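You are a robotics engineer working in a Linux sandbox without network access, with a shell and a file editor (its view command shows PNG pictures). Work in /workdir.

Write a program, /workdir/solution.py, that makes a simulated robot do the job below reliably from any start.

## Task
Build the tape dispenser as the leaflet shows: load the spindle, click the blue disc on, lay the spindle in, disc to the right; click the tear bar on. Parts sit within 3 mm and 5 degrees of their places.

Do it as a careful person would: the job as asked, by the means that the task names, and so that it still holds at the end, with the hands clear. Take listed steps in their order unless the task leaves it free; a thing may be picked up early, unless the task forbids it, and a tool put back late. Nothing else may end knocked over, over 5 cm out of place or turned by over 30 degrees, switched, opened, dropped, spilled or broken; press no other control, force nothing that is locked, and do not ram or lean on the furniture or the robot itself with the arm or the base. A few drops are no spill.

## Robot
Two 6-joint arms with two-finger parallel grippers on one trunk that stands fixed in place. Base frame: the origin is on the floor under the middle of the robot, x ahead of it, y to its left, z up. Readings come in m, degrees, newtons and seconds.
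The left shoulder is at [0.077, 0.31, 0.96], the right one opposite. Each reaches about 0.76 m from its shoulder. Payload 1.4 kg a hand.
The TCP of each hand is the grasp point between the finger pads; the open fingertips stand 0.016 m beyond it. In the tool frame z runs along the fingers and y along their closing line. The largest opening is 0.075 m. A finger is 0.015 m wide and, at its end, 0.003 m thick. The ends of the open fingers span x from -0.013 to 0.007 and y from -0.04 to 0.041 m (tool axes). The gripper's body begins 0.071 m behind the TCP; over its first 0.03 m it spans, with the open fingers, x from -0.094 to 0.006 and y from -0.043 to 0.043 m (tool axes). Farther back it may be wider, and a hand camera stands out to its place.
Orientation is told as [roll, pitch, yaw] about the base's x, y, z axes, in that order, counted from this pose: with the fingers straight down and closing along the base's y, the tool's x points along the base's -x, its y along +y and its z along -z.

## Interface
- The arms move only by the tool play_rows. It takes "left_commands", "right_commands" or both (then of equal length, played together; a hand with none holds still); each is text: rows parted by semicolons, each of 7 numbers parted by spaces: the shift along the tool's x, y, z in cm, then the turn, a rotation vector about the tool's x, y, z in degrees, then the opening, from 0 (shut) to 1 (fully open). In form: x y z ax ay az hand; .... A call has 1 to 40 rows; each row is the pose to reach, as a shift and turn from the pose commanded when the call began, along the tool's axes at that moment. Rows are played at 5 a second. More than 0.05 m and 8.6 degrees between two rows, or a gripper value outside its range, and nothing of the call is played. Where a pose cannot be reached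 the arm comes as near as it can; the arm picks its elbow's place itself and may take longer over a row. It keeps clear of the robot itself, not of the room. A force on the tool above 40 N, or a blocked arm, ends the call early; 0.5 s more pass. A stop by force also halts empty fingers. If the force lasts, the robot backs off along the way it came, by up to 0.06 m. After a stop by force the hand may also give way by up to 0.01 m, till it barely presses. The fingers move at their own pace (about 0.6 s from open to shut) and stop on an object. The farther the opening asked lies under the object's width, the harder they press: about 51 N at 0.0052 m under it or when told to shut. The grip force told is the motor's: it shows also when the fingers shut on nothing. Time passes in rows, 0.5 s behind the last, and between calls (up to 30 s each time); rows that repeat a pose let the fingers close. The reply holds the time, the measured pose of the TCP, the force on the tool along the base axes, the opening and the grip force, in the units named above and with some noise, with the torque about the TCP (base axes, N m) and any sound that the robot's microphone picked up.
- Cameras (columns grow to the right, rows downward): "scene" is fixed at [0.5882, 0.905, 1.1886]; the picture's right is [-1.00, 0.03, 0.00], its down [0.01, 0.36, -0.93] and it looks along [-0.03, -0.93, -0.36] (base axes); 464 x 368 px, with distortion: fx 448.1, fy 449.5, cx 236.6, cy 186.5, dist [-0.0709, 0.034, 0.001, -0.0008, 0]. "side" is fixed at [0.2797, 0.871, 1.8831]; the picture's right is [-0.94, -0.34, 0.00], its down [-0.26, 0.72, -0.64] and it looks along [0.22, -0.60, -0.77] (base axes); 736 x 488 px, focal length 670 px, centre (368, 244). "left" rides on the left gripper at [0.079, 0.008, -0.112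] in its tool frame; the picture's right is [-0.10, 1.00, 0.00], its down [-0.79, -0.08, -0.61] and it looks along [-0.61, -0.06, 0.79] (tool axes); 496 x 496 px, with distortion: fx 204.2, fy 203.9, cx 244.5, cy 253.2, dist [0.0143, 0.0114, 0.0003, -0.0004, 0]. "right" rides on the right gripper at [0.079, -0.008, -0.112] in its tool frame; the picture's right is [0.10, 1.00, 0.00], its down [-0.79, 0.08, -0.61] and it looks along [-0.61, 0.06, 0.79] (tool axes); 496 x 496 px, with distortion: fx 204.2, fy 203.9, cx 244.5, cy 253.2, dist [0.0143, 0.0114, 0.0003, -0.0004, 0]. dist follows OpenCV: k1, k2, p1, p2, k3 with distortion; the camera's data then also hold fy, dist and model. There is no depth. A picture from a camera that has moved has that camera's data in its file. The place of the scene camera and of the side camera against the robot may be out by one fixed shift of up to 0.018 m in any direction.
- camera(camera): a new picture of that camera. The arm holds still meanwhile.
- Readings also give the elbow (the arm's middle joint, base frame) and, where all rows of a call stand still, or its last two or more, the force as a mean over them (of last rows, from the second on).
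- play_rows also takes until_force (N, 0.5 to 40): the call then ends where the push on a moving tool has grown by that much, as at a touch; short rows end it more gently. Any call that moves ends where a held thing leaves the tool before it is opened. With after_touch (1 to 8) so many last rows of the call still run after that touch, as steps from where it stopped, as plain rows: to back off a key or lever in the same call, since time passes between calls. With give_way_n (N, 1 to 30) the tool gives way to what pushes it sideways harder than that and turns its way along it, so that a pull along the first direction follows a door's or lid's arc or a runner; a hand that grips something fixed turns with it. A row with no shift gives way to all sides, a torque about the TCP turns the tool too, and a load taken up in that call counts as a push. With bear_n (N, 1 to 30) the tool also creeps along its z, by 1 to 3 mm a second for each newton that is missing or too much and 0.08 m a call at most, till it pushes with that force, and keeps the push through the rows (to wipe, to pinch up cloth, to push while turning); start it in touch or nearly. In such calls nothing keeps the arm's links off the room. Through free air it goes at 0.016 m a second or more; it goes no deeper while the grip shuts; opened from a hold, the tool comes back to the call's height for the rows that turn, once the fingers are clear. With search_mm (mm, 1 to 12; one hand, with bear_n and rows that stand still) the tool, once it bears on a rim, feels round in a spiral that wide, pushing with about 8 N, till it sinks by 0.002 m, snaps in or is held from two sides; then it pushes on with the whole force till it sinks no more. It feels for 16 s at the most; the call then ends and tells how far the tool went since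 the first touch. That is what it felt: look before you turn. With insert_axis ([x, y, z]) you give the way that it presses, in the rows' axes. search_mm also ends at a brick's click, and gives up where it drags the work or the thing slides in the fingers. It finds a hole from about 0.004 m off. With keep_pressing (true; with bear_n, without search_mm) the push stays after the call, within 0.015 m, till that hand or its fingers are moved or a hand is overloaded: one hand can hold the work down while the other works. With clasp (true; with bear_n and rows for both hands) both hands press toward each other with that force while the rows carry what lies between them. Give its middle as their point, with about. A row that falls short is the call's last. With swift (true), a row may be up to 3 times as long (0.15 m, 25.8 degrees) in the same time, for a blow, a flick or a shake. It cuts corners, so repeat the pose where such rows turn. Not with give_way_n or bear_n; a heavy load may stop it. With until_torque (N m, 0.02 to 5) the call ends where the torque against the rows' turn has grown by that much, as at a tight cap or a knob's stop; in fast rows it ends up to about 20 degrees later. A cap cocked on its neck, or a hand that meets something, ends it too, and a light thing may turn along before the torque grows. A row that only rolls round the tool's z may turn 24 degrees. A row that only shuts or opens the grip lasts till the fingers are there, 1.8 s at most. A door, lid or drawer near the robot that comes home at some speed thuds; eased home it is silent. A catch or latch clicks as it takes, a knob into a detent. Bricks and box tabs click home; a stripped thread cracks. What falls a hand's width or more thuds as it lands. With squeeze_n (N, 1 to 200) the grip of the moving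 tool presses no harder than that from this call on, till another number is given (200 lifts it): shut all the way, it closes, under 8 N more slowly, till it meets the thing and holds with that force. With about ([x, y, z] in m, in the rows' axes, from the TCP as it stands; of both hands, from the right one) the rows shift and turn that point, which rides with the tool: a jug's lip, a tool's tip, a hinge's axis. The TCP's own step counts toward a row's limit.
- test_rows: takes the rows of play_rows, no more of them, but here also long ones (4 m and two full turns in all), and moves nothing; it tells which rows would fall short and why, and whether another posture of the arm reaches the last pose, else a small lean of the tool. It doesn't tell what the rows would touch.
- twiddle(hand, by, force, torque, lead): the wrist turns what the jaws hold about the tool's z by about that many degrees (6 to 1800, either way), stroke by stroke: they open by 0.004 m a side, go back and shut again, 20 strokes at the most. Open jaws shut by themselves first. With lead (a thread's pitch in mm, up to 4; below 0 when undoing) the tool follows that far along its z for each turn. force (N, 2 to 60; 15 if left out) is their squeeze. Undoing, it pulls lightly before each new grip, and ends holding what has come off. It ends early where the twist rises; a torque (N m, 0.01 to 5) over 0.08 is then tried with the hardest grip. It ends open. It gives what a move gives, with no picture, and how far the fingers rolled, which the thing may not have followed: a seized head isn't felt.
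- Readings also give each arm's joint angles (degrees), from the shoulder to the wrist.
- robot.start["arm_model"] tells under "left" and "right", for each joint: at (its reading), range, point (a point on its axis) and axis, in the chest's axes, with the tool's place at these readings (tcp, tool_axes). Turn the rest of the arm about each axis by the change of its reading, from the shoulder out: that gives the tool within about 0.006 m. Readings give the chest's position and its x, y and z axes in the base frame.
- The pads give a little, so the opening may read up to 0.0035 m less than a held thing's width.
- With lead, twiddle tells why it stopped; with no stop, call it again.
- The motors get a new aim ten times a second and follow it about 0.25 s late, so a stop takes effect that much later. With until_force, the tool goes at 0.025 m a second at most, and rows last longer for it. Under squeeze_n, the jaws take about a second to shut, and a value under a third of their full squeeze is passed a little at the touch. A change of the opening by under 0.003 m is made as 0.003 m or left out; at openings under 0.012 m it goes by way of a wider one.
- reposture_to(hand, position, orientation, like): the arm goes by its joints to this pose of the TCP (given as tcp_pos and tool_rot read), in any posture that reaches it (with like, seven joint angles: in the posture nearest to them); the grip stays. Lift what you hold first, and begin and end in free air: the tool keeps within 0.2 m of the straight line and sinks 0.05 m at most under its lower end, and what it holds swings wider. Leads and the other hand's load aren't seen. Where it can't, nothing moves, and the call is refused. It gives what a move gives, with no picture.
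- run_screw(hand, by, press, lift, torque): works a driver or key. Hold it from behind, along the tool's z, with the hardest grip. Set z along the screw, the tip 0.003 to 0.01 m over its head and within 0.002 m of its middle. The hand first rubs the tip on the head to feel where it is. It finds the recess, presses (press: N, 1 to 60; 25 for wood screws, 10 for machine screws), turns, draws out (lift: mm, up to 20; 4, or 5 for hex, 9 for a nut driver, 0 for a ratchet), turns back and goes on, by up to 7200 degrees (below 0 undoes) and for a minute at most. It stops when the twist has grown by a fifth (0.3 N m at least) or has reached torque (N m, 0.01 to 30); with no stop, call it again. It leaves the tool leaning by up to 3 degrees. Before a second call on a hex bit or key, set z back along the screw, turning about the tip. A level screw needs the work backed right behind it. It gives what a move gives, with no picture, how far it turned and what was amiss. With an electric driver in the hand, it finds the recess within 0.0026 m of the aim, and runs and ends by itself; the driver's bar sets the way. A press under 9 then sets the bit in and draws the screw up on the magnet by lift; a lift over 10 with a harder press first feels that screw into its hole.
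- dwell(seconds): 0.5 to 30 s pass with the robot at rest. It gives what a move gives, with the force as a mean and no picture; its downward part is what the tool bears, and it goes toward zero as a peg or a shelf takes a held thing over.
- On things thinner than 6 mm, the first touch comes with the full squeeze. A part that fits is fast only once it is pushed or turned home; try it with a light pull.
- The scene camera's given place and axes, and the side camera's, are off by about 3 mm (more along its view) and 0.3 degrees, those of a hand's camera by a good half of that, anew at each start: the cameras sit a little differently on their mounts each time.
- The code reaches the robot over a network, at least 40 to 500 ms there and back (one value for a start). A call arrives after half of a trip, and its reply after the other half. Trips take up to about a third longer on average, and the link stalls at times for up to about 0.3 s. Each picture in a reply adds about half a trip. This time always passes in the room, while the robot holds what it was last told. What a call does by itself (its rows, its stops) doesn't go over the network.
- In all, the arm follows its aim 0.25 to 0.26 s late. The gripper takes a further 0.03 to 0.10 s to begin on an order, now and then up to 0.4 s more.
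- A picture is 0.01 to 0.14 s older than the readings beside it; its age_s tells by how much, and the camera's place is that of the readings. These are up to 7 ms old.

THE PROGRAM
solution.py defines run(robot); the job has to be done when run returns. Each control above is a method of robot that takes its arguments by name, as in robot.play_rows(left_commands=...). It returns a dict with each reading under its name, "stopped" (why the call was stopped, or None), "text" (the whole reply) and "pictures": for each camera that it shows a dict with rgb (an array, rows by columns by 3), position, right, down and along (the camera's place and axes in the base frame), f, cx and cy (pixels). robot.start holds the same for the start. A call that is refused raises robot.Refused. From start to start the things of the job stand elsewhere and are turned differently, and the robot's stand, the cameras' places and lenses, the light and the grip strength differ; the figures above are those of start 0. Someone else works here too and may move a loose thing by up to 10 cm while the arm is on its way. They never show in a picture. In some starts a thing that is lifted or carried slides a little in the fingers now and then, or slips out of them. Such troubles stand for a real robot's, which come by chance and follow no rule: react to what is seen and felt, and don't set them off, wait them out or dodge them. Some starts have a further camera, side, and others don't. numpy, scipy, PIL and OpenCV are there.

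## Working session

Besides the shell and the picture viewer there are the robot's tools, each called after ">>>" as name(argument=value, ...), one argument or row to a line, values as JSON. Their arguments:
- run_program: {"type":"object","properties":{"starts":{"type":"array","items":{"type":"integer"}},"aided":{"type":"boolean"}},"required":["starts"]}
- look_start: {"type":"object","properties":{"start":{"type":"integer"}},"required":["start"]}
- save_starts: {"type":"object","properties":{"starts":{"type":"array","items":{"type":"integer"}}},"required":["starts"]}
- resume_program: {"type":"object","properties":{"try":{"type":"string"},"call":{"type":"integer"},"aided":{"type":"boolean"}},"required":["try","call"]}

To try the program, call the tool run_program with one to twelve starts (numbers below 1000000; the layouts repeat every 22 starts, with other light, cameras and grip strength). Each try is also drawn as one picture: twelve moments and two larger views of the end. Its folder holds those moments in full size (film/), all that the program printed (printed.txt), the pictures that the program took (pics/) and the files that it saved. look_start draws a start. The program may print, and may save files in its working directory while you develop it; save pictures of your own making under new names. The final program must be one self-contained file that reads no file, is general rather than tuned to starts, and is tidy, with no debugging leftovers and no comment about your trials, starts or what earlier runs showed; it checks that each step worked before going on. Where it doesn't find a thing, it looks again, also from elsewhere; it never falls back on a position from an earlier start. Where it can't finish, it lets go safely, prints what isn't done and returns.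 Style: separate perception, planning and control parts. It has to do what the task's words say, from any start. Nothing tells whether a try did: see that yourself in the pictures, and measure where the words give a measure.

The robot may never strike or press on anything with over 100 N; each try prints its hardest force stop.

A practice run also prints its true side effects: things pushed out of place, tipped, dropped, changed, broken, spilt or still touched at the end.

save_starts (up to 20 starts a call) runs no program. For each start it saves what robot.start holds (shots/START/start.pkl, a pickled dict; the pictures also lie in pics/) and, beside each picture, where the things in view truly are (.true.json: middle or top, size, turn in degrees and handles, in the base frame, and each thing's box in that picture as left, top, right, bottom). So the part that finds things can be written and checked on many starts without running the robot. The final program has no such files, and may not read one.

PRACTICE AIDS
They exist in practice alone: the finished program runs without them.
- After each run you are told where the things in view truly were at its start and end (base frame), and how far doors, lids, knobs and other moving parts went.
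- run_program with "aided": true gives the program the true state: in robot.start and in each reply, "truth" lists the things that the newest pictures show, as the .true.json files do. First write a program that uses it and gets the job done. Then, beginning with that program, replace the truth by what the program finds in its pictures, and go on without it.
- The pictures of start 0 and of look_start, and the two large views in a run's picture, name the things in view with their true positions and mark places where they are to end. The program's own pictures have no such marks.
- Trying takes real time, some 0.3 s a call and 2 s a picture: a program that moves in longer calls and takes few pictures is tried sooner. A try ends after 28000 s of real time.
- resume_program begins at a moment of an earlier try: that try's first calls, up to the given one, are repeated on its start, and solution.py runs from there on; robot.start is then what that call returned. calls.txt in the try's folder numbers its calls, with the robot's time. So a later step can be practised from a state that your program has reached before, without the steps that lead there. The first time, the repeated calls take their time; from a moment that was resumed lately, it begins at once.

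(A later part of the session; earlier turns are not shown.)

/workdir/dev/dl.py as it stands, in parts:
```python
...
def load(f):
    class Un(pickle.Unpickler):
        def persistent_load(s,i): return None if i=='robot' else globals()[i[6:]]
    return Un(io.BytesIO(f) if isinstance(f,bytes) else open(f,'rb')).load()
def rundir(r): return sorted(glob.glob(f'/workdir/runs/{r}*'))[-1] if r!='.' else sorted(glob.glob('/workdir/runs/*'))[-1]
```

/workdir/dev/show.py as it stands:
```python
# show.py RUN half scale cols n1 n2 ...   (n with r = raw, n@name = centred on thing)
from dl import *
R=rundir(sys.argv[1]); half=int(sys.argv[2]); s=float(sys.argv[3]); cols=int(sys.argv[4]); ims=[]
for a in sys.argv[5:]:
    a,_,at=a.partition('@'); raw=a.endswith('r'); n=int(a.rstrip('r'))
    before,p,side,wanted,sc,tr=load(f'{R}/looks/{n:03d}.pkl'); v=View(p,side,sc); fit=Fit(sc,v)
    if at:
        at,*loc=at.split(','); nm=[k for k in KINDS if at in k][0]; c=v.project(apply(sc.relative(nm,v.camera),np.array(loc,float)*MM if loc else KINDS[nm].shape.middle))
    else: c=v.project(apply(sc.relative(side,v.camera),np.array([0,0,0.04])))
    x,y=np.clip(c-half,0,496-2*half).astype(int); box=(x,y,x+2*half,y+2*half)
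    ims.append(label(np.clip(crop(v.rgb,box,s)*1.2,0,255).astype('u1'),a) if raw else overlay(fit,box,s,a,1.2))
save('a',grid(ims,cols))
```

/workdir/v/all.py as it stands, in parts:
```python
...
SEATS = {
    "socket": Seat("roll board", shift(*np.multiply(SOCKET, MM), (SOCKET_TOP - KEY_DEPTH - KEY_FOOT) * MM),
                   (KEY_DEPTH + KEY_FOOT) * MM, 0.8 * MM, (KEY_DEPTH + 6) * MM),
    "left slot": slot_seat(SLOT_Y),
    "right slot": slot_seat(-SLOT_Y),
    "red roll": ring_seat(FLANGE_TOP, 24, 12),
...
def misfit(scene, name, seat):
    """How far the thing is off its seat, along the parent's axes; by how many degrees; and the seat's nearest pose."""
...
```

```bash
cd /workdir; grep END runs/027*/dev.txt | tr '\n' ' '; sed -n '/STEP right slot #0/,$p' runs/027_start22/dev.txt | cut -c1-150 | head -40
```

```text
runs/027_start22/dev.txt:END t=311s runs/027_start23/dev.txt:END t=1009s runs/027_start24/dev.txt:END t=1646s runs/027_start26/dev.txt:END t=891s runs/027_start27/dev.txt:END t=538s runs/027_start28/dev.txt:END t=1058s runs/027_start29/dev.txt:END t=522s runs/027_start30/dev.txt:END t=1123s CHECKPOINT 73 STEP right slot #0 t=199s
PLAN first plate right cost 0.5 pitch 20 w 8 
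 75 look r 2.3s first plate 49/0.62 MISSED {'plate board', 'base', 'disc'} true-est [-3.9  5.6 -0.4] low 762 tilt 0/11
SETBACK the first plate has moved
CHECKPOINT 77 STEP right slot #1 t=212s
PLAN first plate right cost 1.9 pitch 15 w 8 
 79 look r 1.3s first plate 74/0.73 MISSED {'plate board', 'base', 'disc'} true-est [-0.6 12.2  4.8] low 762 tilt 0/2
SETBACK the first plate has moved
CHECKPOINT 81 STEP right slot #2 t=221s
PLAN first plate right cost 3.9 pitch 35 w 8 
 83 look r 1.4s first plate 70/0.61 MISSED {'plate board', 'base', 'disc'} true-est [ 1.7 10.6  2.4] low 762 tilt 0/1
 85 look r 1.8s first plate 44/0.59 MISSED {'plate board', 'base', 'disc'} true-est [3.5 9.3 0.1] low 762 tilt 0/0
 89 look r 1.4s first plate 28/0.59 MISSED {'plate board', 'base', 'disc'} true-est [ 3.2 10.1  1.5] low 762 tilt 1/0
 91 look r 1.6s first plate 33/0.75 MISSED {'plate board', 'base', 'disc'} true-est [2.3 9.5 1.1] low 813 tilt 0/0
 93 look r 2.4s base 219/0.01 first plate 32/0.71 MISSED {'plate board', 'base'} true-est [3.8 8.3 0.7] low 801 tilt 1/1
SETBACK the base isn't where it was
CHECKPOINT 95 STEP right slot #3 t=259s
 98 look l 1.8s base 138/0.62 MISSED {'plate board', 'disc'} 
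CHECKPOINT 98 STEP right slot #4 t=273s
PLAN first plate right cost 1.0 pitch 35 w 8 
101 look r 2.0s base 159/0.37 first plate 33/0.38 MISSED {'plate board'} true-est [7.  6.6 3.4] low 810 tilt 11/11
101   seen off [  1.6 -53.6  46.9] rot [-10.5   1.    0.7] F [-7.4 -6.7  4.8]
102 play_rows REFUSED row 1 steps farther than a row can; nothing moved
SETBACK row 1 steps farther than a row can; nothing moved
104 play_rows REFUSED row 1 steps farther than a row can; nothing moved
105 play_rows REFUSED row 1 steps farther than a row can; nothing moved
SETBACK row 1 steps farther than a row can; nothing moved
107 play_rows REFUSED row 1 steps farther than a row can; nothing moved
108 play_rows REFUSED row 1 steps farther than a row can; nothing moved
SETBACK row 1 steps farther than a row can; nothing moved
110 play_rows REFUSED row 1 steps farther than a row can; nothing moved
END t=311s
```

View /workdir/runs/027_start22/film.png

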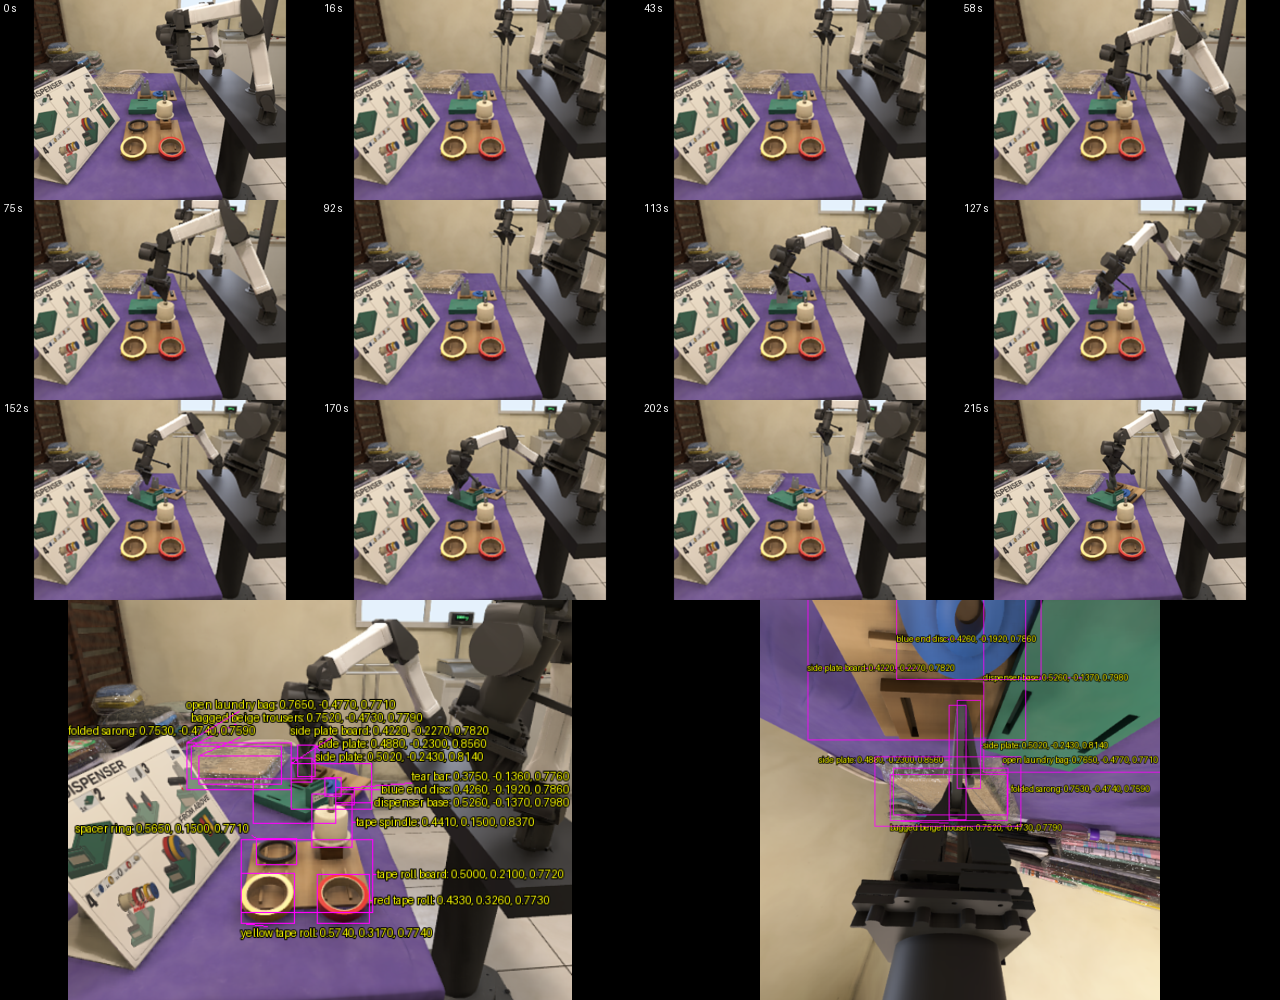

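```bash
cd /workdir; sed -n '/STEP left slot #0/,/STEP right slot #0/p' runs/027_start22/dev.txt | cut -c1-150 | head -40; sed -n '68,76p' runs/027_start22/calls.txt | cut -c1-150; cd dev;  export OMP_NUM_THREADS=1; python show.py 027_start22 248 0.9 3 $(ls ../runs/027_start22/looks | sed 's/.pkl//; s/^0*//' | awk '$1>=62 && $1<=79' | tail -6)
```

```text
CHECKPOINT 41 STEP left slot #0 t=114s
PLAN second plate right cost 1.2 pitch 30 w 8 
 44 look r 1.0s second plate 81/0.85  true-est [8.1 8.1 0.6] low 758 tilt 0/0
 46 look r 1.1s second plate 49/0.83  true-est [7.7 8.7 0.6] low 758 tilt 0/0
 50 look r 1.3s second plate 21/0.87  true-est [7.2 8.6 1.6] low 758 tilt 0/0
 52 look r 1.0s second plate 39/0.87  true-est [6.4 9.  1.1] low 802 tilt 1/1
 54 look r 1.2s base 166/0.85 second plate 41/0.84  true-est [2.8 8.4 0.8] low 808 tilt 1/1
 54   seen off [-1.2 -2.8 45.9] rot [-0.5  0.4  0.2] F [-1.7 -0.6  1.1]
 57 look r 0.9s base 197/0.87 second plate 41/0.75  true-est [2.9 8.3 1. ] low 782 tilt 10/10
 57   seen off [ 7.8 -1.3 19.2] rot [  0.  -10.4  -0.1] F [-1.8 -2.  -1.5]
 59 look r 1.1s base 190/0.86 second plate 40/0.75  true-est [2.4 7.6 1.5] low 785 tilt 10/10
 59   seen off [ 6.1  0.2 22.8] rot [ -0.1 -10.1  -0.1] F [-3.9 -3.9 -0.9]
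 60   go 16.8 off [ 4.9  1.2 17.8] rot [  0.3 -10.    0.1] F [-0.4 -0.2  1.6]
 61   go 11.8 off [ 6.5  0.7 12.1] rot [  0.  -10.4   0.1] F [-2.9 -2.5  0.8]
 62 look r 1.1s base 200/0.87 second plate 40/0.65  true-est [2.5 8.5 1. ] low 774 tilt 10/10
 62   seen off [ 7.1  0.6 12.3] rot [  0.2 -10.3  -0.1] F [-2.9 -2.5  0.8]
 63   go 12.3 off [ 1.5  1.3 12. ] rot [  0.1 -11.4  -0.4] F [ 1.5 -0.4 -2.4]
 64   go 9.8 off [-0.8  2.5 11.3] rot [ 0.1 -6.3 -0.1] F [-5.4 -5.   0. ]
 65   go 7.3 off [-0.9  2.2  8.4] rot [ 0.1 -1.3 -0.1] F [-5.8 -5.2  0.2]
 66 look r 1.2s base 198/0.84 second plate 31/0.81  true-est [3.3 8.6 0.8] low 771 tilt 1/2
 66   seen off [0.9 0.4 9.6] rot [-0.1 -1.6 -0.2] F [-5.8 -5.2  0.2]
 67   go 3.6 off [ 1.1 -0.4  4.6] rot [-0.3 -0.5  0.1] F [-6.8 -5.8 -0.1]
 68   go 0.5 off [ 1.  -0.3  1.2] rot [-0.2 -0.6  0.1] F [-4.8 -4.  -0.2]
 69 look r 1.3s base 195/0.85 second plate 31/0.77  true-est [2.5 8.6 1.5] low 763 tilt 0/0
 69   seen off [0.6 0.3 0.9] rot [-0.1 -0.3  0.1] F [-4.8 -4.  -0.2]
 73 look r 1.2s second plate 61/0.79  true-est [2.9 7.7 0.2] low 762 tilt 0/1
INSPECT second plate off [-0.1  0.5  0.1  0.1  1.2  0.3] sd [0.7 0.2 0.6 0.3 0.7 0.5]
CHECKPOINT 73 STEP right slot #0 t=199s
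68 138.3 s play_rows
69 138.5 s camera
70 140.3 s play_rows
71 142.2 s play_rows
72 144.9 s play_rows
73 145.1 s camera
74 148.6 s play_rows
75 148.8 s camera
76 151.8 s play_rows
```

View /workdir/v/a.png

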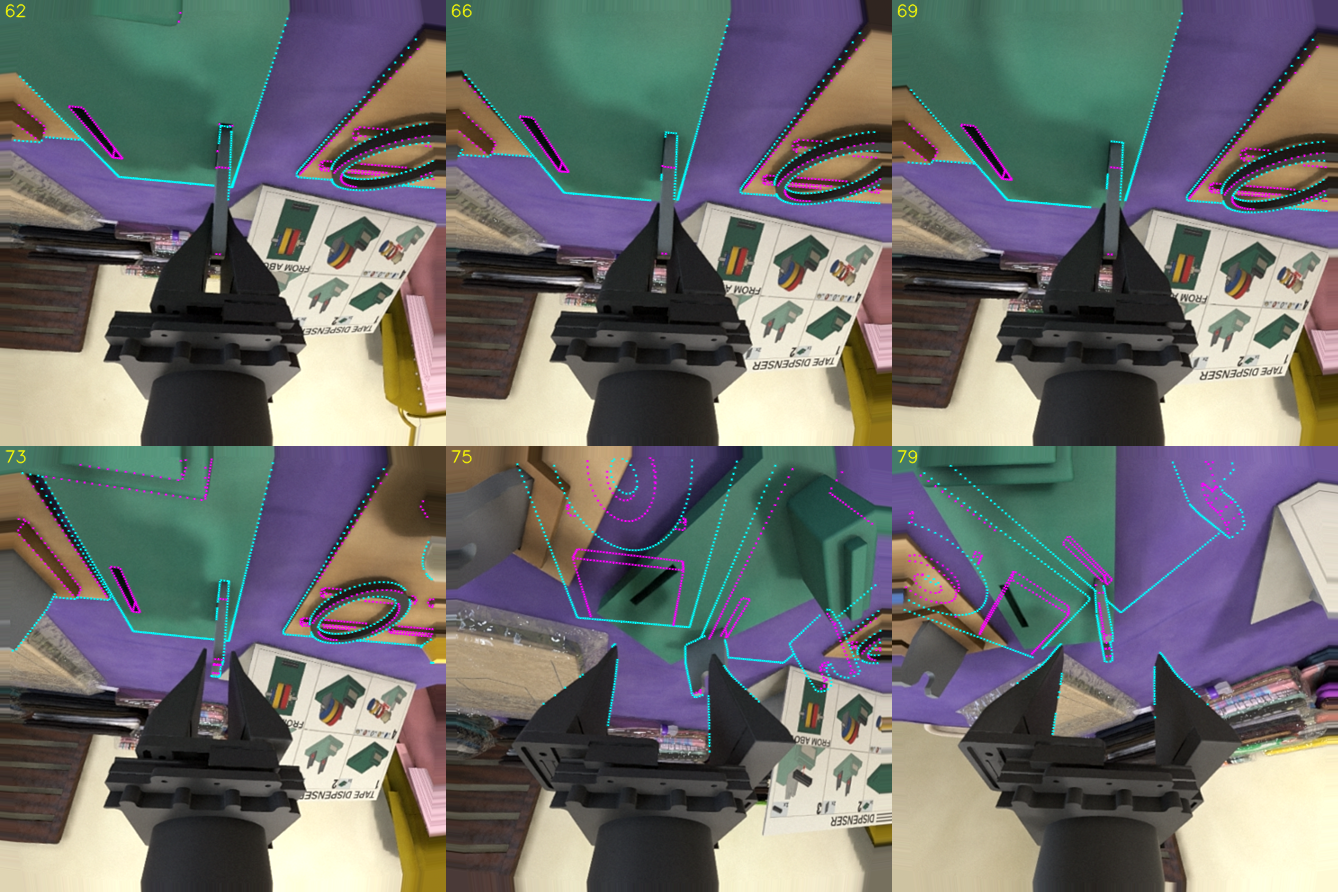

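```bash
cd /workdir; cat > dev/sum.sh <<'E'
#!/bin/bash
for R in /workdir/runs/$1*; do echo "== $R"; grep -v '^Setback' $R/printed.txt | tail -8 | cut -c1-100; grep -E 'CHECKPOINT|PLAN|SETBACK|INSPECT|  ! |END|REFUSED' $R/dev.txt | sed -e 's/CHECKPOINT /#/; s/STEP //; s/ sd \[.*//; s/INSPECT /I /; s/  */ /g; s/ t=[0-9]*s//; s/PLAN //; s/cost //; s/pitch /p/; s/ w /w/; s/ (the readings.*//; s/; the commanded.*//; s/\[ /[/' | awk '/^#/{printf "\n"} {printf "%s | ", $0}' | cut -c1-${2:-260}; echo; done
E
dev/sum.sh 027_start23; dev/sum.sh 027_start24; dev/sum.sh 027_start26
```

```text
== /workdir/runs/027_start23
Not done: stand the spindle in its socket; put the spacer on the spindle; put the yellow roll on the

#14 socket #0 | spindle left 0.1 p10w12  | I not snapped spindle roll board off [0.1 -0.3 8.8 -0.2 0.1 0. ] | 
#42 left slot #0 | second plate right 1.2 p30w8  | I second plate off [-0.1 0.3 0.7 0.2 0.2 0.4] | 
#73 right slot #0 | first plate right 3.3 p50w8  | I first plate off [-0. 0.5 -0.1 0.3 -0.9 -0. ] | 
#104 red roll #0 | red roll left 4.5 p0w10  | I red roll off [-0.3 0. 0.7 -1.4 0.3 -0. ] | 
#129 socket #1 | spindle left 0.1 p10w12  | SETBACK the spindle doesn't go in | 
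#192 socket #2 | spindle left 0.0 p10w12  | SETBACK the spindle doesn't go in | 
#249 socket #3 | spindle left 0.0 p10w12  | SETBACK the spindle doesn't go in | 
#296 socket #4 | spindle left 0.0 p10w12  | SETBACK the spindle doesn't go in | SETBACK found no place to put the spindle down | SETBACK found no place to put the spindle down | END | 

== /workdir/runs/027_start24
Not done: click the blue disc on; lay the spindle in, disc to the right; click the tear bar on

#14 socket #0 | spindle left 0.1 p10w12  | I not snapped spindle roll board off [-0.2 -0.2 10.4 -0.3 0.2 0. ] | 
#55 left slot #0 | second plate right 1.3 p30w8  | SETBACK the second plate sticks on its way in | 
#95 left slot #1 | second plate right 0.5 p30w8  | SETBACK the second plate sticks on its way in | 
#110 left slot #2 | second plate right 0.5 p30w8  | I second plate off [0.1 0.1 0.5 0.1 0.3 0.4] | 
#130 right slot #0 | first plate right 0.6 p10w8  | I first plate off [0.1 -0. -0. -0.1 0.8 -0. ] | 
#159 red roll #0 | red roll left 4.5 p10w10  | I red roll off [-0.4 0.3 0.1 -0.9 -0.2 -0. ] | 
#181 spacer #0 | spacer left 3.0 p0w8  | I spacer off [0.3 0.1 0.6 0.4 0.2 0. ] | 
#205 yellow roll #0 | yellow roll left 4.5 p10w10  |  ! 215 {'stopped': 'stopped in row 8 (left hand): the held thing left the tool | SETBACK the left arm stopped: stopped in row 8 (left hand): the held thing left the tool | 
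#218 yellow roll #1 | 
#221 yellow roll #2 | yellow roll left 5.6 p10w10  | I yellow roll off [0.2 0.5 0.2 -0.3 -0.1 -0. ] | 
#243 boss #0 | disc left 3.6 p30w42  |  ! 284 {'heard': 'snap'} | I not snapped disc spindle off [-0.8 0.3 -4.4 -2.3 -2.9 -0.2] | 
#288 boss #1 | disc left 7.5 p10w42  | SETBACK the spindle isn't where it was | 
#301 boss #2 | SETBACK can't see the spindle | 
#325 boss #3 | SETBACK can't see the spindle | 
#350 boss #4 | SETBACK can't see the spindle |  ! 377 {'stopped': 'stopped in row 14 (left hand): the force on the tool passed its limit at 57 N | SETBACK the left arm stopped: stopped in row 14 (left hand): the force on the tool passed its limit at 57 N |  ! 

== /workdir/runs/027_start26
Not done: click the tear bar on

#14 socket #0 | spindle left 0.1 p10w12  | I not snapped spindle roll board off [-0.6 -0.1 9.6 -0.3 -0.1 0. ] | 
#45 left slot #0 | second plate right 7.7 p55w8  | I second plate off [0. 0.5 0.4 0.2 -0. 0.1] | 
#78 right slot #0 | first plate right 2.6 p35w8  | I first plate off [-0. 0.1 0.7 -0.2 -0.1 0.1] | 
#114 red roll #0 | red roll left 4.5 p10w10  | I red roll off [0.8 -0.1 0.4 -0.2 0. -0. ] | 
#140 spacer #0 | spacer left 4.5 p0w8  | I not snapped spacer spindle off [-0.1 1.4 25.6 -9.3 -3.8 -0.2] | 
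#160 spacer #1 | I not snapped spacer spindle off [0.1 1.4 24.3 -11.7 -0.8 -0.2] | 
#173 spacer #2 | I not snapped spacer spindle off [0.6 1.6 24.5 -11.6 4.9 0.2] | 
#185 spacer #3 | I spacer off [0.9 0.3 0.2 0.9 -2.2 -0. ] | 
#197 yellow roll #0 | yellow roll left 4.6 p10w10  | I not snapped yellow roll table off [0.3 0.8 -7.6 -0.1 0.4 -0. ] | 
#221 yellow roll #1 | yellow roll None inf None  | SETBACK found no way to take the yellow roll | 
#232 boss #0 | disc right 3.8 p40w42  |  ! 271 {'heard': 'snap'} | I disc off [-0.1 0.3 -0.3 0.1 -0.4 0. ] | 
#275 notches #0 | spindle right 5.5 p40w12  | I spindle off [0.2 -0.3 -0.7 0. 0.1 0.2] | 
#303 ridge #0 | tear bar left 12.2 p80w70  | 316 play_rows REFUSED row 1 steps farther than a row can; nothing moved | SETBACK row 1 steps farther than a row can; nothing moved | 
#317 ridge #1 | tear bar right 15.1 p90w70 via table [270. 109.8 9. ] | 318 play_rows REFUSED row 1 steps farther than a row can; nothing moved | SETBACK row 1 steps farther than a row can; nothing moved | 
#319 ridge #2 | tear bar right 15.1 p90w70 via table [270. 109.8 9. ] | 320 play_rows REFUSED row 1 steps farther than a row can; nothing moved | SETBACK row 1 steps farther than a row can; nothing moved | 
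#321 ridge #3 | tear bar right 15.1 p90w70 via table [270. 109.8 9. ] | 322 play_rows REFUSED row 1 steps farther than a row can; nothing moved | SETBACK row 1 steps farther than a row can; nothing moved | 
#323 ridge #4 | tear bar right 15.1 p90w70 via table [270. 109.8 9. ] | 324 play_rows REFUSED row 1 steps farther than a row can; nothing moved | SETBACK row 1 steps farther than a row can; nothing moved | 326 play_rows REFUSED row 1 steps farther than a row c
```

```bash
cd /workdir; sed -n '/STEP red roll #0/,/^150 /p' runs/027_start23/dev.txt | cut -c1-150 | head -48; cd dev;  export OMP_NUM_THREADS=1; cat > t17.py <<'E'
from dl import *
R=rundir(sys.argv[1]); nm,seat=sys.argv[2:4]
for f in sorted(glob.glob(R+'/looks/*.pkl')):
    n=int(f[-7:-4])
    if not int(sys.argv[4])<=n<=int(sys.argv[5]): continue
    before,p,side,wanted,sc,tr=load(f); o,d,_=misfit(sc,nm,SEATS[seat]); print(n,side[0],sc.nodes[nm].parent,(o*1000).round(1),'%.1f'%d,end=' | ')
E
python t17.py 027_start23 spindle socket 40 135
```

```text
CHECKPOINT 104 STEP red roll #0 t=275s
PLAN red roll left cost 4.5 pitch 0 w 10 
108 look l 1.2s red roll 202/0.64  true-est [5.  1.3 1.2] low 750 tilt 7/8
110 look l 1.1s red roll 217/0.57  true-est [5.6 0.9 0.8] low 750 tilt 7/8
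114 look l 1.2s red roll 174/0.65  true-est [3.8 0.1 2.5] low 750 tilt 8/8
116 look l 1.2s red roll 152/0.81  true-est [ 5.2 -0.1  1.7] low 800 tilt 8/8
118 look l 1.2s spindle 84/0.63 red roll 206/0.71  true-est [ 0.8 -2.8  0.3] low 891 tilt 1/1
118   seen off [ 2.7  0.6 86.6] rot [ 0.2 -0.6 -1.8] F [-0.4  0.   1.4]
120 look l 1.0s spindle 87/0.59 red roll 202/0.69  true-est [ 0.7 -2.2  0.4] low 869 tilt 1/1
120   seen off [ 1.6  0.8 64.4] rot [ 0.2 -0.3 -1. ] F [-0.7 -0.6  1.3]
122 look l 1.1s spindle 84/0.61 red roll 201/0.69  true-est [ 0.4 -2.4 -0.1] low 868 tilt 1/1
122   seen off [ 0.5  0.2 62.8] rot [ 0.4 -0.1 -0.4] F [ 1.2 -0.5  0.6]
123   go 56.8 off [-0.5  0.2 56.1] rot [0.1 0.  0. ] F [ 1.4 -0.6  0.7]
124   go 50.1 off [-0.1  0.4 50.2] rot [ 0.  -0.1  0.1] F [-0.5 -0.3  1.1]
125 look l 1.1s spindle 85/0.64 red roll 175/0.71  true-est [-0.1 -1.6  0.3] low 856 tilt 0/1
125   seen off [ 0.1  0.5 50.4] rot [ 0.1 -0.2 -0.2] F [-0.5 -0.3  1.1]
129 look l 2.3s red roll 111/0.65  true-est [ 0.3 -1.3 -0.1] low 807 tilt 0/1
INSPECT red roll off [-0.3  0.   0.7 -1.4  0.3 -0. ] sd [0.3 0.2 1.  0.9 0.8 1. ]
CHECKPOINT 129 STEP socket #1 t=340s
PLAN spindle left cost 0.1 pitch 10 w 12 
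131 look l 0.9s spindle 149/0.58  true-est [-0.1 -1.3  1.1] low 767 tilt 0/0
133 look l 0.9s spindle 173/0.60  true-est [-0.2 -1.3  1.2] low 767 tilt 0/0
137 look l 1.1s spindle 150/0.68  true-est [-0.1 -1.   0.7] low 767 tilt 0/0
139 look l 1.1s spindle 150/0.65  true-est [-0.2 -1.2  0.9] low 815 tilt 0/0
141 look l 1.1s roll board 125/0.54 spindle 150/0.67  true-est [-0.2 -0.6  0.3] low 817 tilt 0/0
141   seen off [-0.3  0.5 60.3] rot [-0.3  0.2  0.2] F [ 0.6 -0.9 -3.4]
143 look l 1.3s roll board 130/0.54 spindle 150/0.66  true-est [-0.1 -0.9  0. ] low 796 tilt 0/0
143   seen off [-0.1  0.2 38.6] rot [ 0.1  0.  -0.1] F [-0.1  0.9 -0. ]
144   go 32.6 off [ 0.7 -0.  31.5] rot [ 0.  -0.  -0.1] F [-0.2  0.5  0.3]
145   go 25.5 off [-0.  -0.1 27.5] rot [0.  0.1 0.1] F [ 2.5 -1.2  7.5]
146 look l 1.2s roll board 133/0.53 spindle 151/0.68  true-est [ 0. -1.  0.] low 784 tilt 0/0
146   seen off [-0.2  0.2 26.6] rot [0.  0.1 0.1] F [ 2.5 -1.2  7.5]
147   go 20.6 off [-0.7  0.1 29. ] rot [-0.  -0.1  0.1] F [ 0.7 -0.3 17.8]
148 look l 1.1s roll board 133/0.52 spindle 151/0.66  true-est [ 0.4 -1.1  1.2] low 784 tilt 0/0
148   seen off [-0.1  0.2 26.5] rot [-0.  -0.2  0.2] F [ 0.7 -0.3 17.8]
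149   go 29.5 off [ 0.2 -0.4 27.8] rot [-0.   0.1  0.1] F [-3.8  1.  -3. ]
151 look l 1.1s roll board 131/0.53 spindle 151/0.66  true-est [-0.3 -1.   0.3] low 787 tilt 0/0
151   seen off [ 0.3  0.2 29.4] rot [-0.  -0.   0.1] F [ 1.1 -0.6 -4.1]
152   go 23.4 off [-2.   0.6 27.3] rot [0.2 0.3 0. ] F [ 0.4 -0.1 10.5]
153 look l 1.2s roll board 134/0.54 spindle 151/0.66  true-est [ 0.5 -1.2 -0. ] low 784 tilt 0/0
153   seen off [-1.8  0.5 26.7] rot [0.2 0.2 0. ] F [ 0.4 -0.1 10.5]
154   go 20.7 off [-2.2  0.8 27.7] rot [ 0.2  0.3 -0.1] F [-2.5  0.4 14.5]
155 look l 1.1s roll board 134/0.54 spindle 151/0.66  true-est [ 0.7 -1.2 -0.2] low 784 tilt 0/0
155   seen off [-1.9  0.5 27. ] rot [ 0.2  0.2 -0. ] F [-2.5  0.4 14.5]
156   go 30.0 off [ 1.  -0.1 31.4] rot [ 0. -0. -0.] F [-2.1  0.  -3.7]
159 look l 1.0s roll board 132/0.53 spindle 151/0.65  true-est [ 0.6 -0.9  0.5] low 788 tilt 0/0
159   seen off [-0.6 -1.  30.3] rot [-0.1  0.1 -0. ] F [ 3.6 -1.5 -1.2]
160   go 24.3 off [-2.1  0.  27.5] rot [-0.   0.2  0.1] F [ 1.  -1.3 11.5]
42 l roll board [ 0.1 -0.3  8.8] 0.2 | 45 r roll board [ 0.1 -0.3  8.8] 0.2 | 47 r roll board [ 0.1 -0.3  8.8] 0.2 | 51 r roll board [ 0.1 -0.3  8.8] 0.2 | 53 r roll board [ 0.1 -0.3  8.8] 0.2 | 55 r roll board [ 0.1 -0.3  8.9] 0.3 | 58 r roll board [ 0.1 -0.3  8.9] 0.3 | 60 r roll board [ 0.1 -0.3  8.9] 0.3 | 63 r roll board [ 0.1 -0.3  8.9] 0.3 | 67 r roll board [ 0.1 -0.3  8.9] 0.3 | 69 r roll board [ 0.1 -0.3  8.9] 0.3 | 73 r roll board [ 0.1 -0.3  8.9] 0.3 | 75 r roll board [ 0.1 -0.3  8.9] 0.3 | 77 r roll board [ 0.1 -0.3  8.9] 0.3 | 81 r roll board [ 0.1 -0.3  8.9] 0.3 | 83 r roll board [ 0.1 -0.3  8.9] 0.3 | 85 r roll board [ 0.1 -0.3  8.8] 0.2 | 87 r roll board [ 0.1 -0.3  8.8] 0.2 | 89 r roll board [ 0.1 -0.3  8.8] 0.2 | 92 r roll board [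 0.1 -0.3  8.8] 0.2 | 94 r roll board [ 0.1 -0.3  8.8] 0.3 | 98 r roll board [ 0.1 -0.3  8.8] 0.2 | 100 r roll board [ 0.1 -0.3  8.8] 0.2 | 104 r roll board [ 2.5 -0.8  7.5] 1.0 | 108 l roll board [ 2.4 -1.   7.9] 1.6 | 110 l roll board [ 1.6 -1.8  8.5] 1.2 | 114 l roll board [ 1.4 -2.1  8.7] 1.0 | 116 l roll board [ 1.3 -2.2  8.7] 1.0 | 118 l roll board [ 0.7 -2.6  8.9] 0.7 | 120 l roll board [ 0.4 -2.9  9. ] 0.5 | 122 l roll board [ 0.3 -3.1  9.1] 0.4 | 125 l roll board [ 0.2 -3.2  9.2] 0.3 | 129 l roll board [ 0.1 -3.2  9.2] 0.4 | 131 l roll board [ 0.1 -3.2  9.2] 0.4 | 133 l roll board [ 0.1 -3.2  9.3] 0.3 | 
```

```bash
cd /workdir/dev;  export OMP_NUM_THREADS=1; grep -E '^(100|104) look' ../runs/027_start23/dev.txt; python show.py 027_start23 248 1.3 2 104 141
```

```text
100 look r 1.0s base 281/0.66 first plate 43/0.82  true-est [-3.1 -5.   1.6] low 764 tilt 0/1
104 look r 1.1s first plate 40/0.60  true-est [-4.  -4.6  2. ] low 762 tilt 0/1
```

View /workdir/v/a.png

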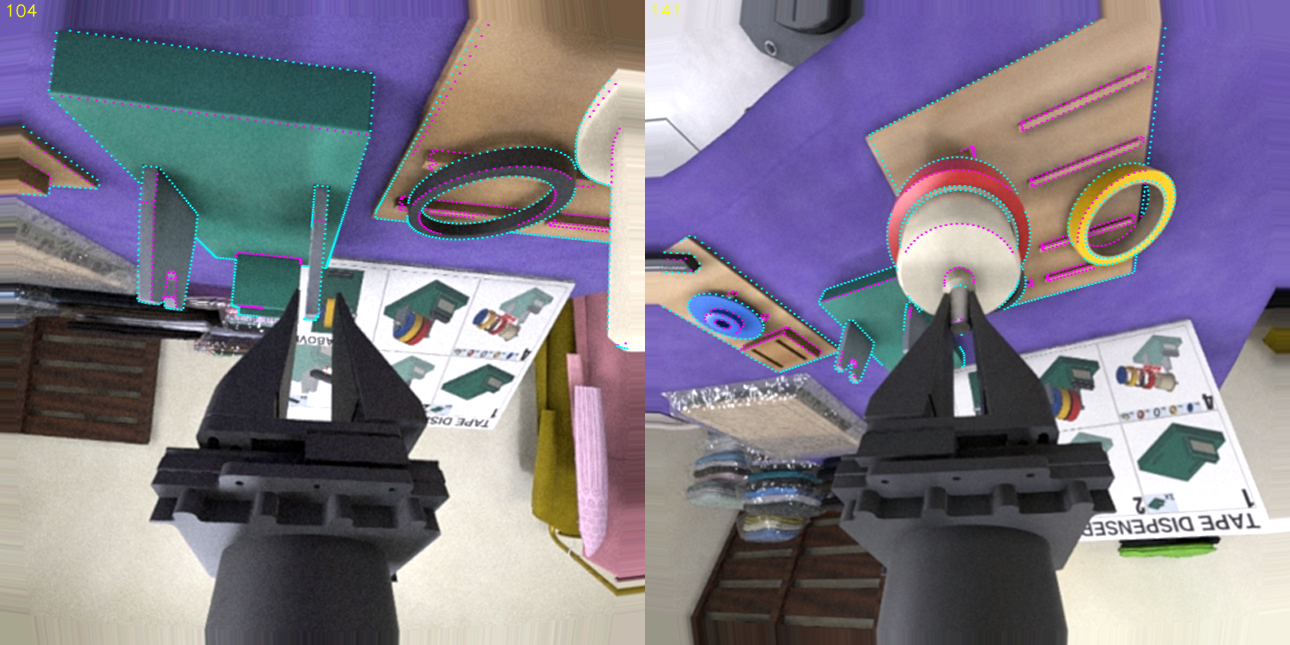

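```bash
cd /workdir; dev/sum.sh 027_start27 | tail -n +6; dev/sum.sh 027_start29 | tail -n +4;  sed -n '/STEP spacer #0/,/STEP yellow roll #1/p' runs/027_start26/dev.txt | cut -c1-130 | grep -v seen | tail -n +7; cd dev; export OMP_NUM_THREADS=1; cat > tr.py <<'E'
from dl import *
R=rundir(sys.argv[1]); last=None
for f in sorted(glob.glob(R+'/looks/*.pkl')):
    n=int(f[-7:-4])
    if not int(sys.argv[3])<=n<=int(sys.argv[4]): continue
    tr=load(f)[5]; tr=tr['things'] if isinstance(tr,dict) and tr else tr
    s=' '.join('%s y%d t%d'%((np.array(t['centre'])*1000).round().astype(int),t['yaw'],t['tilt']) for t in tr if sys.argv[2] in t['name'])
    if s and s!=last: print(n,s,end=' | '); last=s
print()
E
python tr.py 027_start26 spindle 45 240; python tr.py 027_start26 spacer 155 200; python tr.py 027_start24 spindle 55 290
```

```text
#77 red roll #0 | red roll left 4.5 p10w10  | I not snapped red roll spindle off [-0.2 0.1 2.8 -1.9 0.7 0. ] | 
#102 red roll #1 | I red roll off [-0.1 -0.7 1. -0.7 -0. -0. ] | 
#110 spacer #0 | spacer left 4.8 p0w8  | SETBACK the spacer has moved | 
#114 spacer #1 | spacer left 4.3 p0w8  | I not snapped spacer spindle off [0.8 1. 24.5 -12.9 3.5 0.3] | 
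#135 spacer #2 | I not snapped spacer spindle off [-0.3 -0.6 24.2 -0.7 -12.1 0. ] | 
#147 spacer #3 | I not snapped spacer spindle off [-3.3 0.2 23.6 -3.4 -20.2 1.6] | 
#159 spacer #4 | I not snapped spacer spindle off [-2.9 0.5 24.3 -3.8 -18.1 0.8] | END | 

#14 left slot #0 | second plate right 1.1 p30w8  | I second plate off [-0. 0.5 0.2 -0.1 0.3 0.3] | 
#47 right slot #0 | first plate None inf None  | SETBACK found no way to take the first plate | 
#59 right slot #1 | first plate right 0.5 p20w8  | I first plate off [-0. 0.4 0.1 -0.1 0.5 0. ] | 
#89 red roll #0 | red roll left 4.5 p10w10  | I red roll off [-0.7 0.7 2.2 -0.7 -0.5 0. ] | 
#114 spacer #0 | spacer left 4.9 p0w8  | I not snapped spacer spindle off [-0.9 0.7 27.1 -5.4 -6.7 -0.2] | 
#135 spacer #1 | I not snapped spacer spindle off [-0.3 1.7 24.4 -11.5 -3.6 1. ] | 
#150 spacer #2 | I not snapped spacer spindle off [-1. 1.3 24.1 -10.3 -5.9 1.1] | 
#162 spacer #3 | I not snapped spacer spindle off [-1.3 0.7 25. -5.9 -9.5 -0.6] | 
#174 spacer #4 | spacer None inf None  | SETBACK found no way to take the spacer | END | 

152 look l 1.0s spindle 136/0.57 spacer 142/0.82  true-est [-1.2  0.9  0.4] low 892 tilt 1/1
154 look l 0.9s spindle 140/0.60 spacer 135/0.74  true-est [-0.3  1.   0.7] low 869 tilt 0/1
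155   go 33.4 off [-0.3  1.1 33.4] rot [0.3 0.3 0. ] F [-0.5  0.1  2.3]
156 look l 1.0s spindle 134/0.62 spacer 119/0.67  true-est [-1.4  0.7  0.5] low 864 tilt 1/1
160 look l 1.6s spacer 118/0.78  true-est [-1.6  1.3 -0. ] low 841 tilt 16/10
INSPECT not snapped spacer spindle off [-0.1  1.4 25.6 -9.3 -3.8 -0.2] sd [0.3 0.2 0.8 0.9 1.1 1. ]
CHECKPOINT 160 STEP spacer #1 t=382s
163 look l 1.0s spindle 248/0.63  true-est [0.1 0.7 1.1] low 767 tilt 0/0
173 look l 1.8s spacer 160/0.82  true-est [-0.8  2.3  0.3] low 843 tilt 12/12
INSPECT not snapped spacer spindle off [  0.1   1.4  24.3 -11.7  -0.8  -0.2] sd [0.2 0.2 0.4 1.2 1.3 1. ]
CHECKPOINT 173 STEP spacer #2 t=415s
175 look l 1.7s spindle 271/0.72  true-est [-0.9  2.6  1.1] low 767 tilt 0/0
185 look l 2.2s spacer 147/0.73  true-est [-1.2  1.9  0.1] low 841 tilt 13/13
INSPECT not snapped spacer spindle off [  0.6   1.6  24.5 -11.6   4.9   0.2] sd [0.3 0.1 0.4 0.4 0.4 1. ]
CHECKPOINT 185 STEP spacer #3 t=451s
187 look l 1.3s spindle 269/0.71  true-est [-0.9  2.5  1.2] low 767 tilt 0/0
197 look l 1.5s spacer 75/0.69  true-est [-1.7  1.   0.5] low 830 tilt 1/2
INSPECT spacer off [ 0.9  0.3  0.2  0.9 -2.2 -0. ] sd [0.2 0.2 0.6 0.8 0.7 1. ]
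CHECKPOINT 197 STEP yellow roll #0 t=485s
PLAN yellow roll left cost 4.6 pitch 10 w 10 
200 look l 1.3s yellow roll 210/0.67  true-est [-3.1  2.7  1.9] low 748 tilt 12/12
202 look l 1.0s yellow roll 213/0.70  true-est [-3.1  2.9  1.9] low 748 tilt 12/12
207 look l 1.1s yellow roll 191/0.68  true-est [-4.1  2.9  2.1] low 748 tilt 12/12
209 look l 1.0s yellow roll 208/0.66  true-est [-3.9  2.8  1. ] low 793 tilt 12/12
211 look l 1.2s spindle 159/0.60 yellow roll 216/0.70  true-est [-1.6  0.2  0.7] low 894 tilt 1/1
213 look l 1.3s spindle 120/0.62 yellow roll 207/0.71  true-est [-1.5  0.   1.4] low 870 tilt 1/0
214   go 23.5 off [-0.1  0.5 22.7] rot [0.1 0.2 0.2] F [0.1 0.1 1.1]
215   go 16.7 off [-0.4 -0.1 16.4] rot [0.2 0.4 0. ] F [-1.   0.6  0.9]
216   go 13.3 off [ 0.2 -0.3 14. ] rot [-0.2 -0.  -0.2] F [ 4.4 -1.2 -0.4]
217 look l 1.2s spindle 90/0.62 yellow roll 179/0.70  true-est [-1.   0.2  0.5] low 854 tilt 0/0
221 look l 1.8s yellow roll 154/0.69  true-est [-1.1  1.9 -0.5] low 832 tilt 0/1
INSPECT not snapped yellow roll table off [ 0.3  0.8 -7.6 -0.1  0.4 -0. ] sd [0.3 0.3 0.7 0.6 0.5 1. ]
CHECKPOINT 221 STEP yellow roll #1 t=554s
45 [389 200 837] y175 t0 | 140 [390 199 837] y174 t0 | 160 [391 199 837] y174 t0 | 173 [390 201 837] y174 t0 | 185 [390 201 837] y175 t0 | 197 [390 199 837] y178 t1 | 221 [390 200 827] y180 t0 | 
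156 [389 200 869] y-64 t1 | 160 [389 201 861] y-64 t16 | 173 [390 202 860] y-65 t12 | 185 [390 202 860] y-61 t13 | 197 [390 200 836] y-63 t1 | 
55 [341 204 837] y-66 t0 | 201 [341 204 837] y-66 t1 | 205 [341 205 837] y-65 t0 | 266 [343 205 837] y-65 t2 | 268 [343 204 837] y-64 t2 | 272 [341 204 837] y-64 t0 | 279 [344 204 838] y-65 t4 | 288 [341 204 837] y-64 t0 | 
```

```bash
cd /workdir/dev; export OMP_NUM_THREADS=1; sed -n '163,173p' ../runs/027_start26/calls.txt | tr '\n' ' '; python show.py 027_start26 100 2.2 3 156 160 163 173 175 187 && cp ../v/a.png ../v/b.png; ls ../runs/027_start26 ../runs/027_start26/film | head -70 | tr '\n' ' '
```

```text
163 270.3 s camera 164 272.2 s play_rows 165 273.8 s play_rows 166 275.3 s play_rows 167 276.9 s play_rows 168 278.5 s play_rows 169 280.1 s play_rows 170 281.6 s play_rows 171 283.2 s play_rows 172 286.0 s play_rows 173 286.1 s camera ../runs/027_start26: calls.txt ck_014.pkl ck_045.pkl ck_078.pkl ck_114.pkl ck_140.pkl ck_160.pkl ck_173.pkl ck_185.pkl ck_197.pkl ck_221.pkl ck_232.pkl ck_275.pkl ck_303.pkl ck_317.pkl ck_319.pkl ck_321.pkl ck_323.pkl dev.txt film film.png looks pics printed.txt solution.py  ../runs/027_start26/film: 00_0s.png 01_30s.png 02_56s.png 03_80s.png 04_112s.png 05_144s.png 06_195s.png 07_244s.png 08_306s.png 09_380s.png 10_469s.png 11_558s.png 
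```

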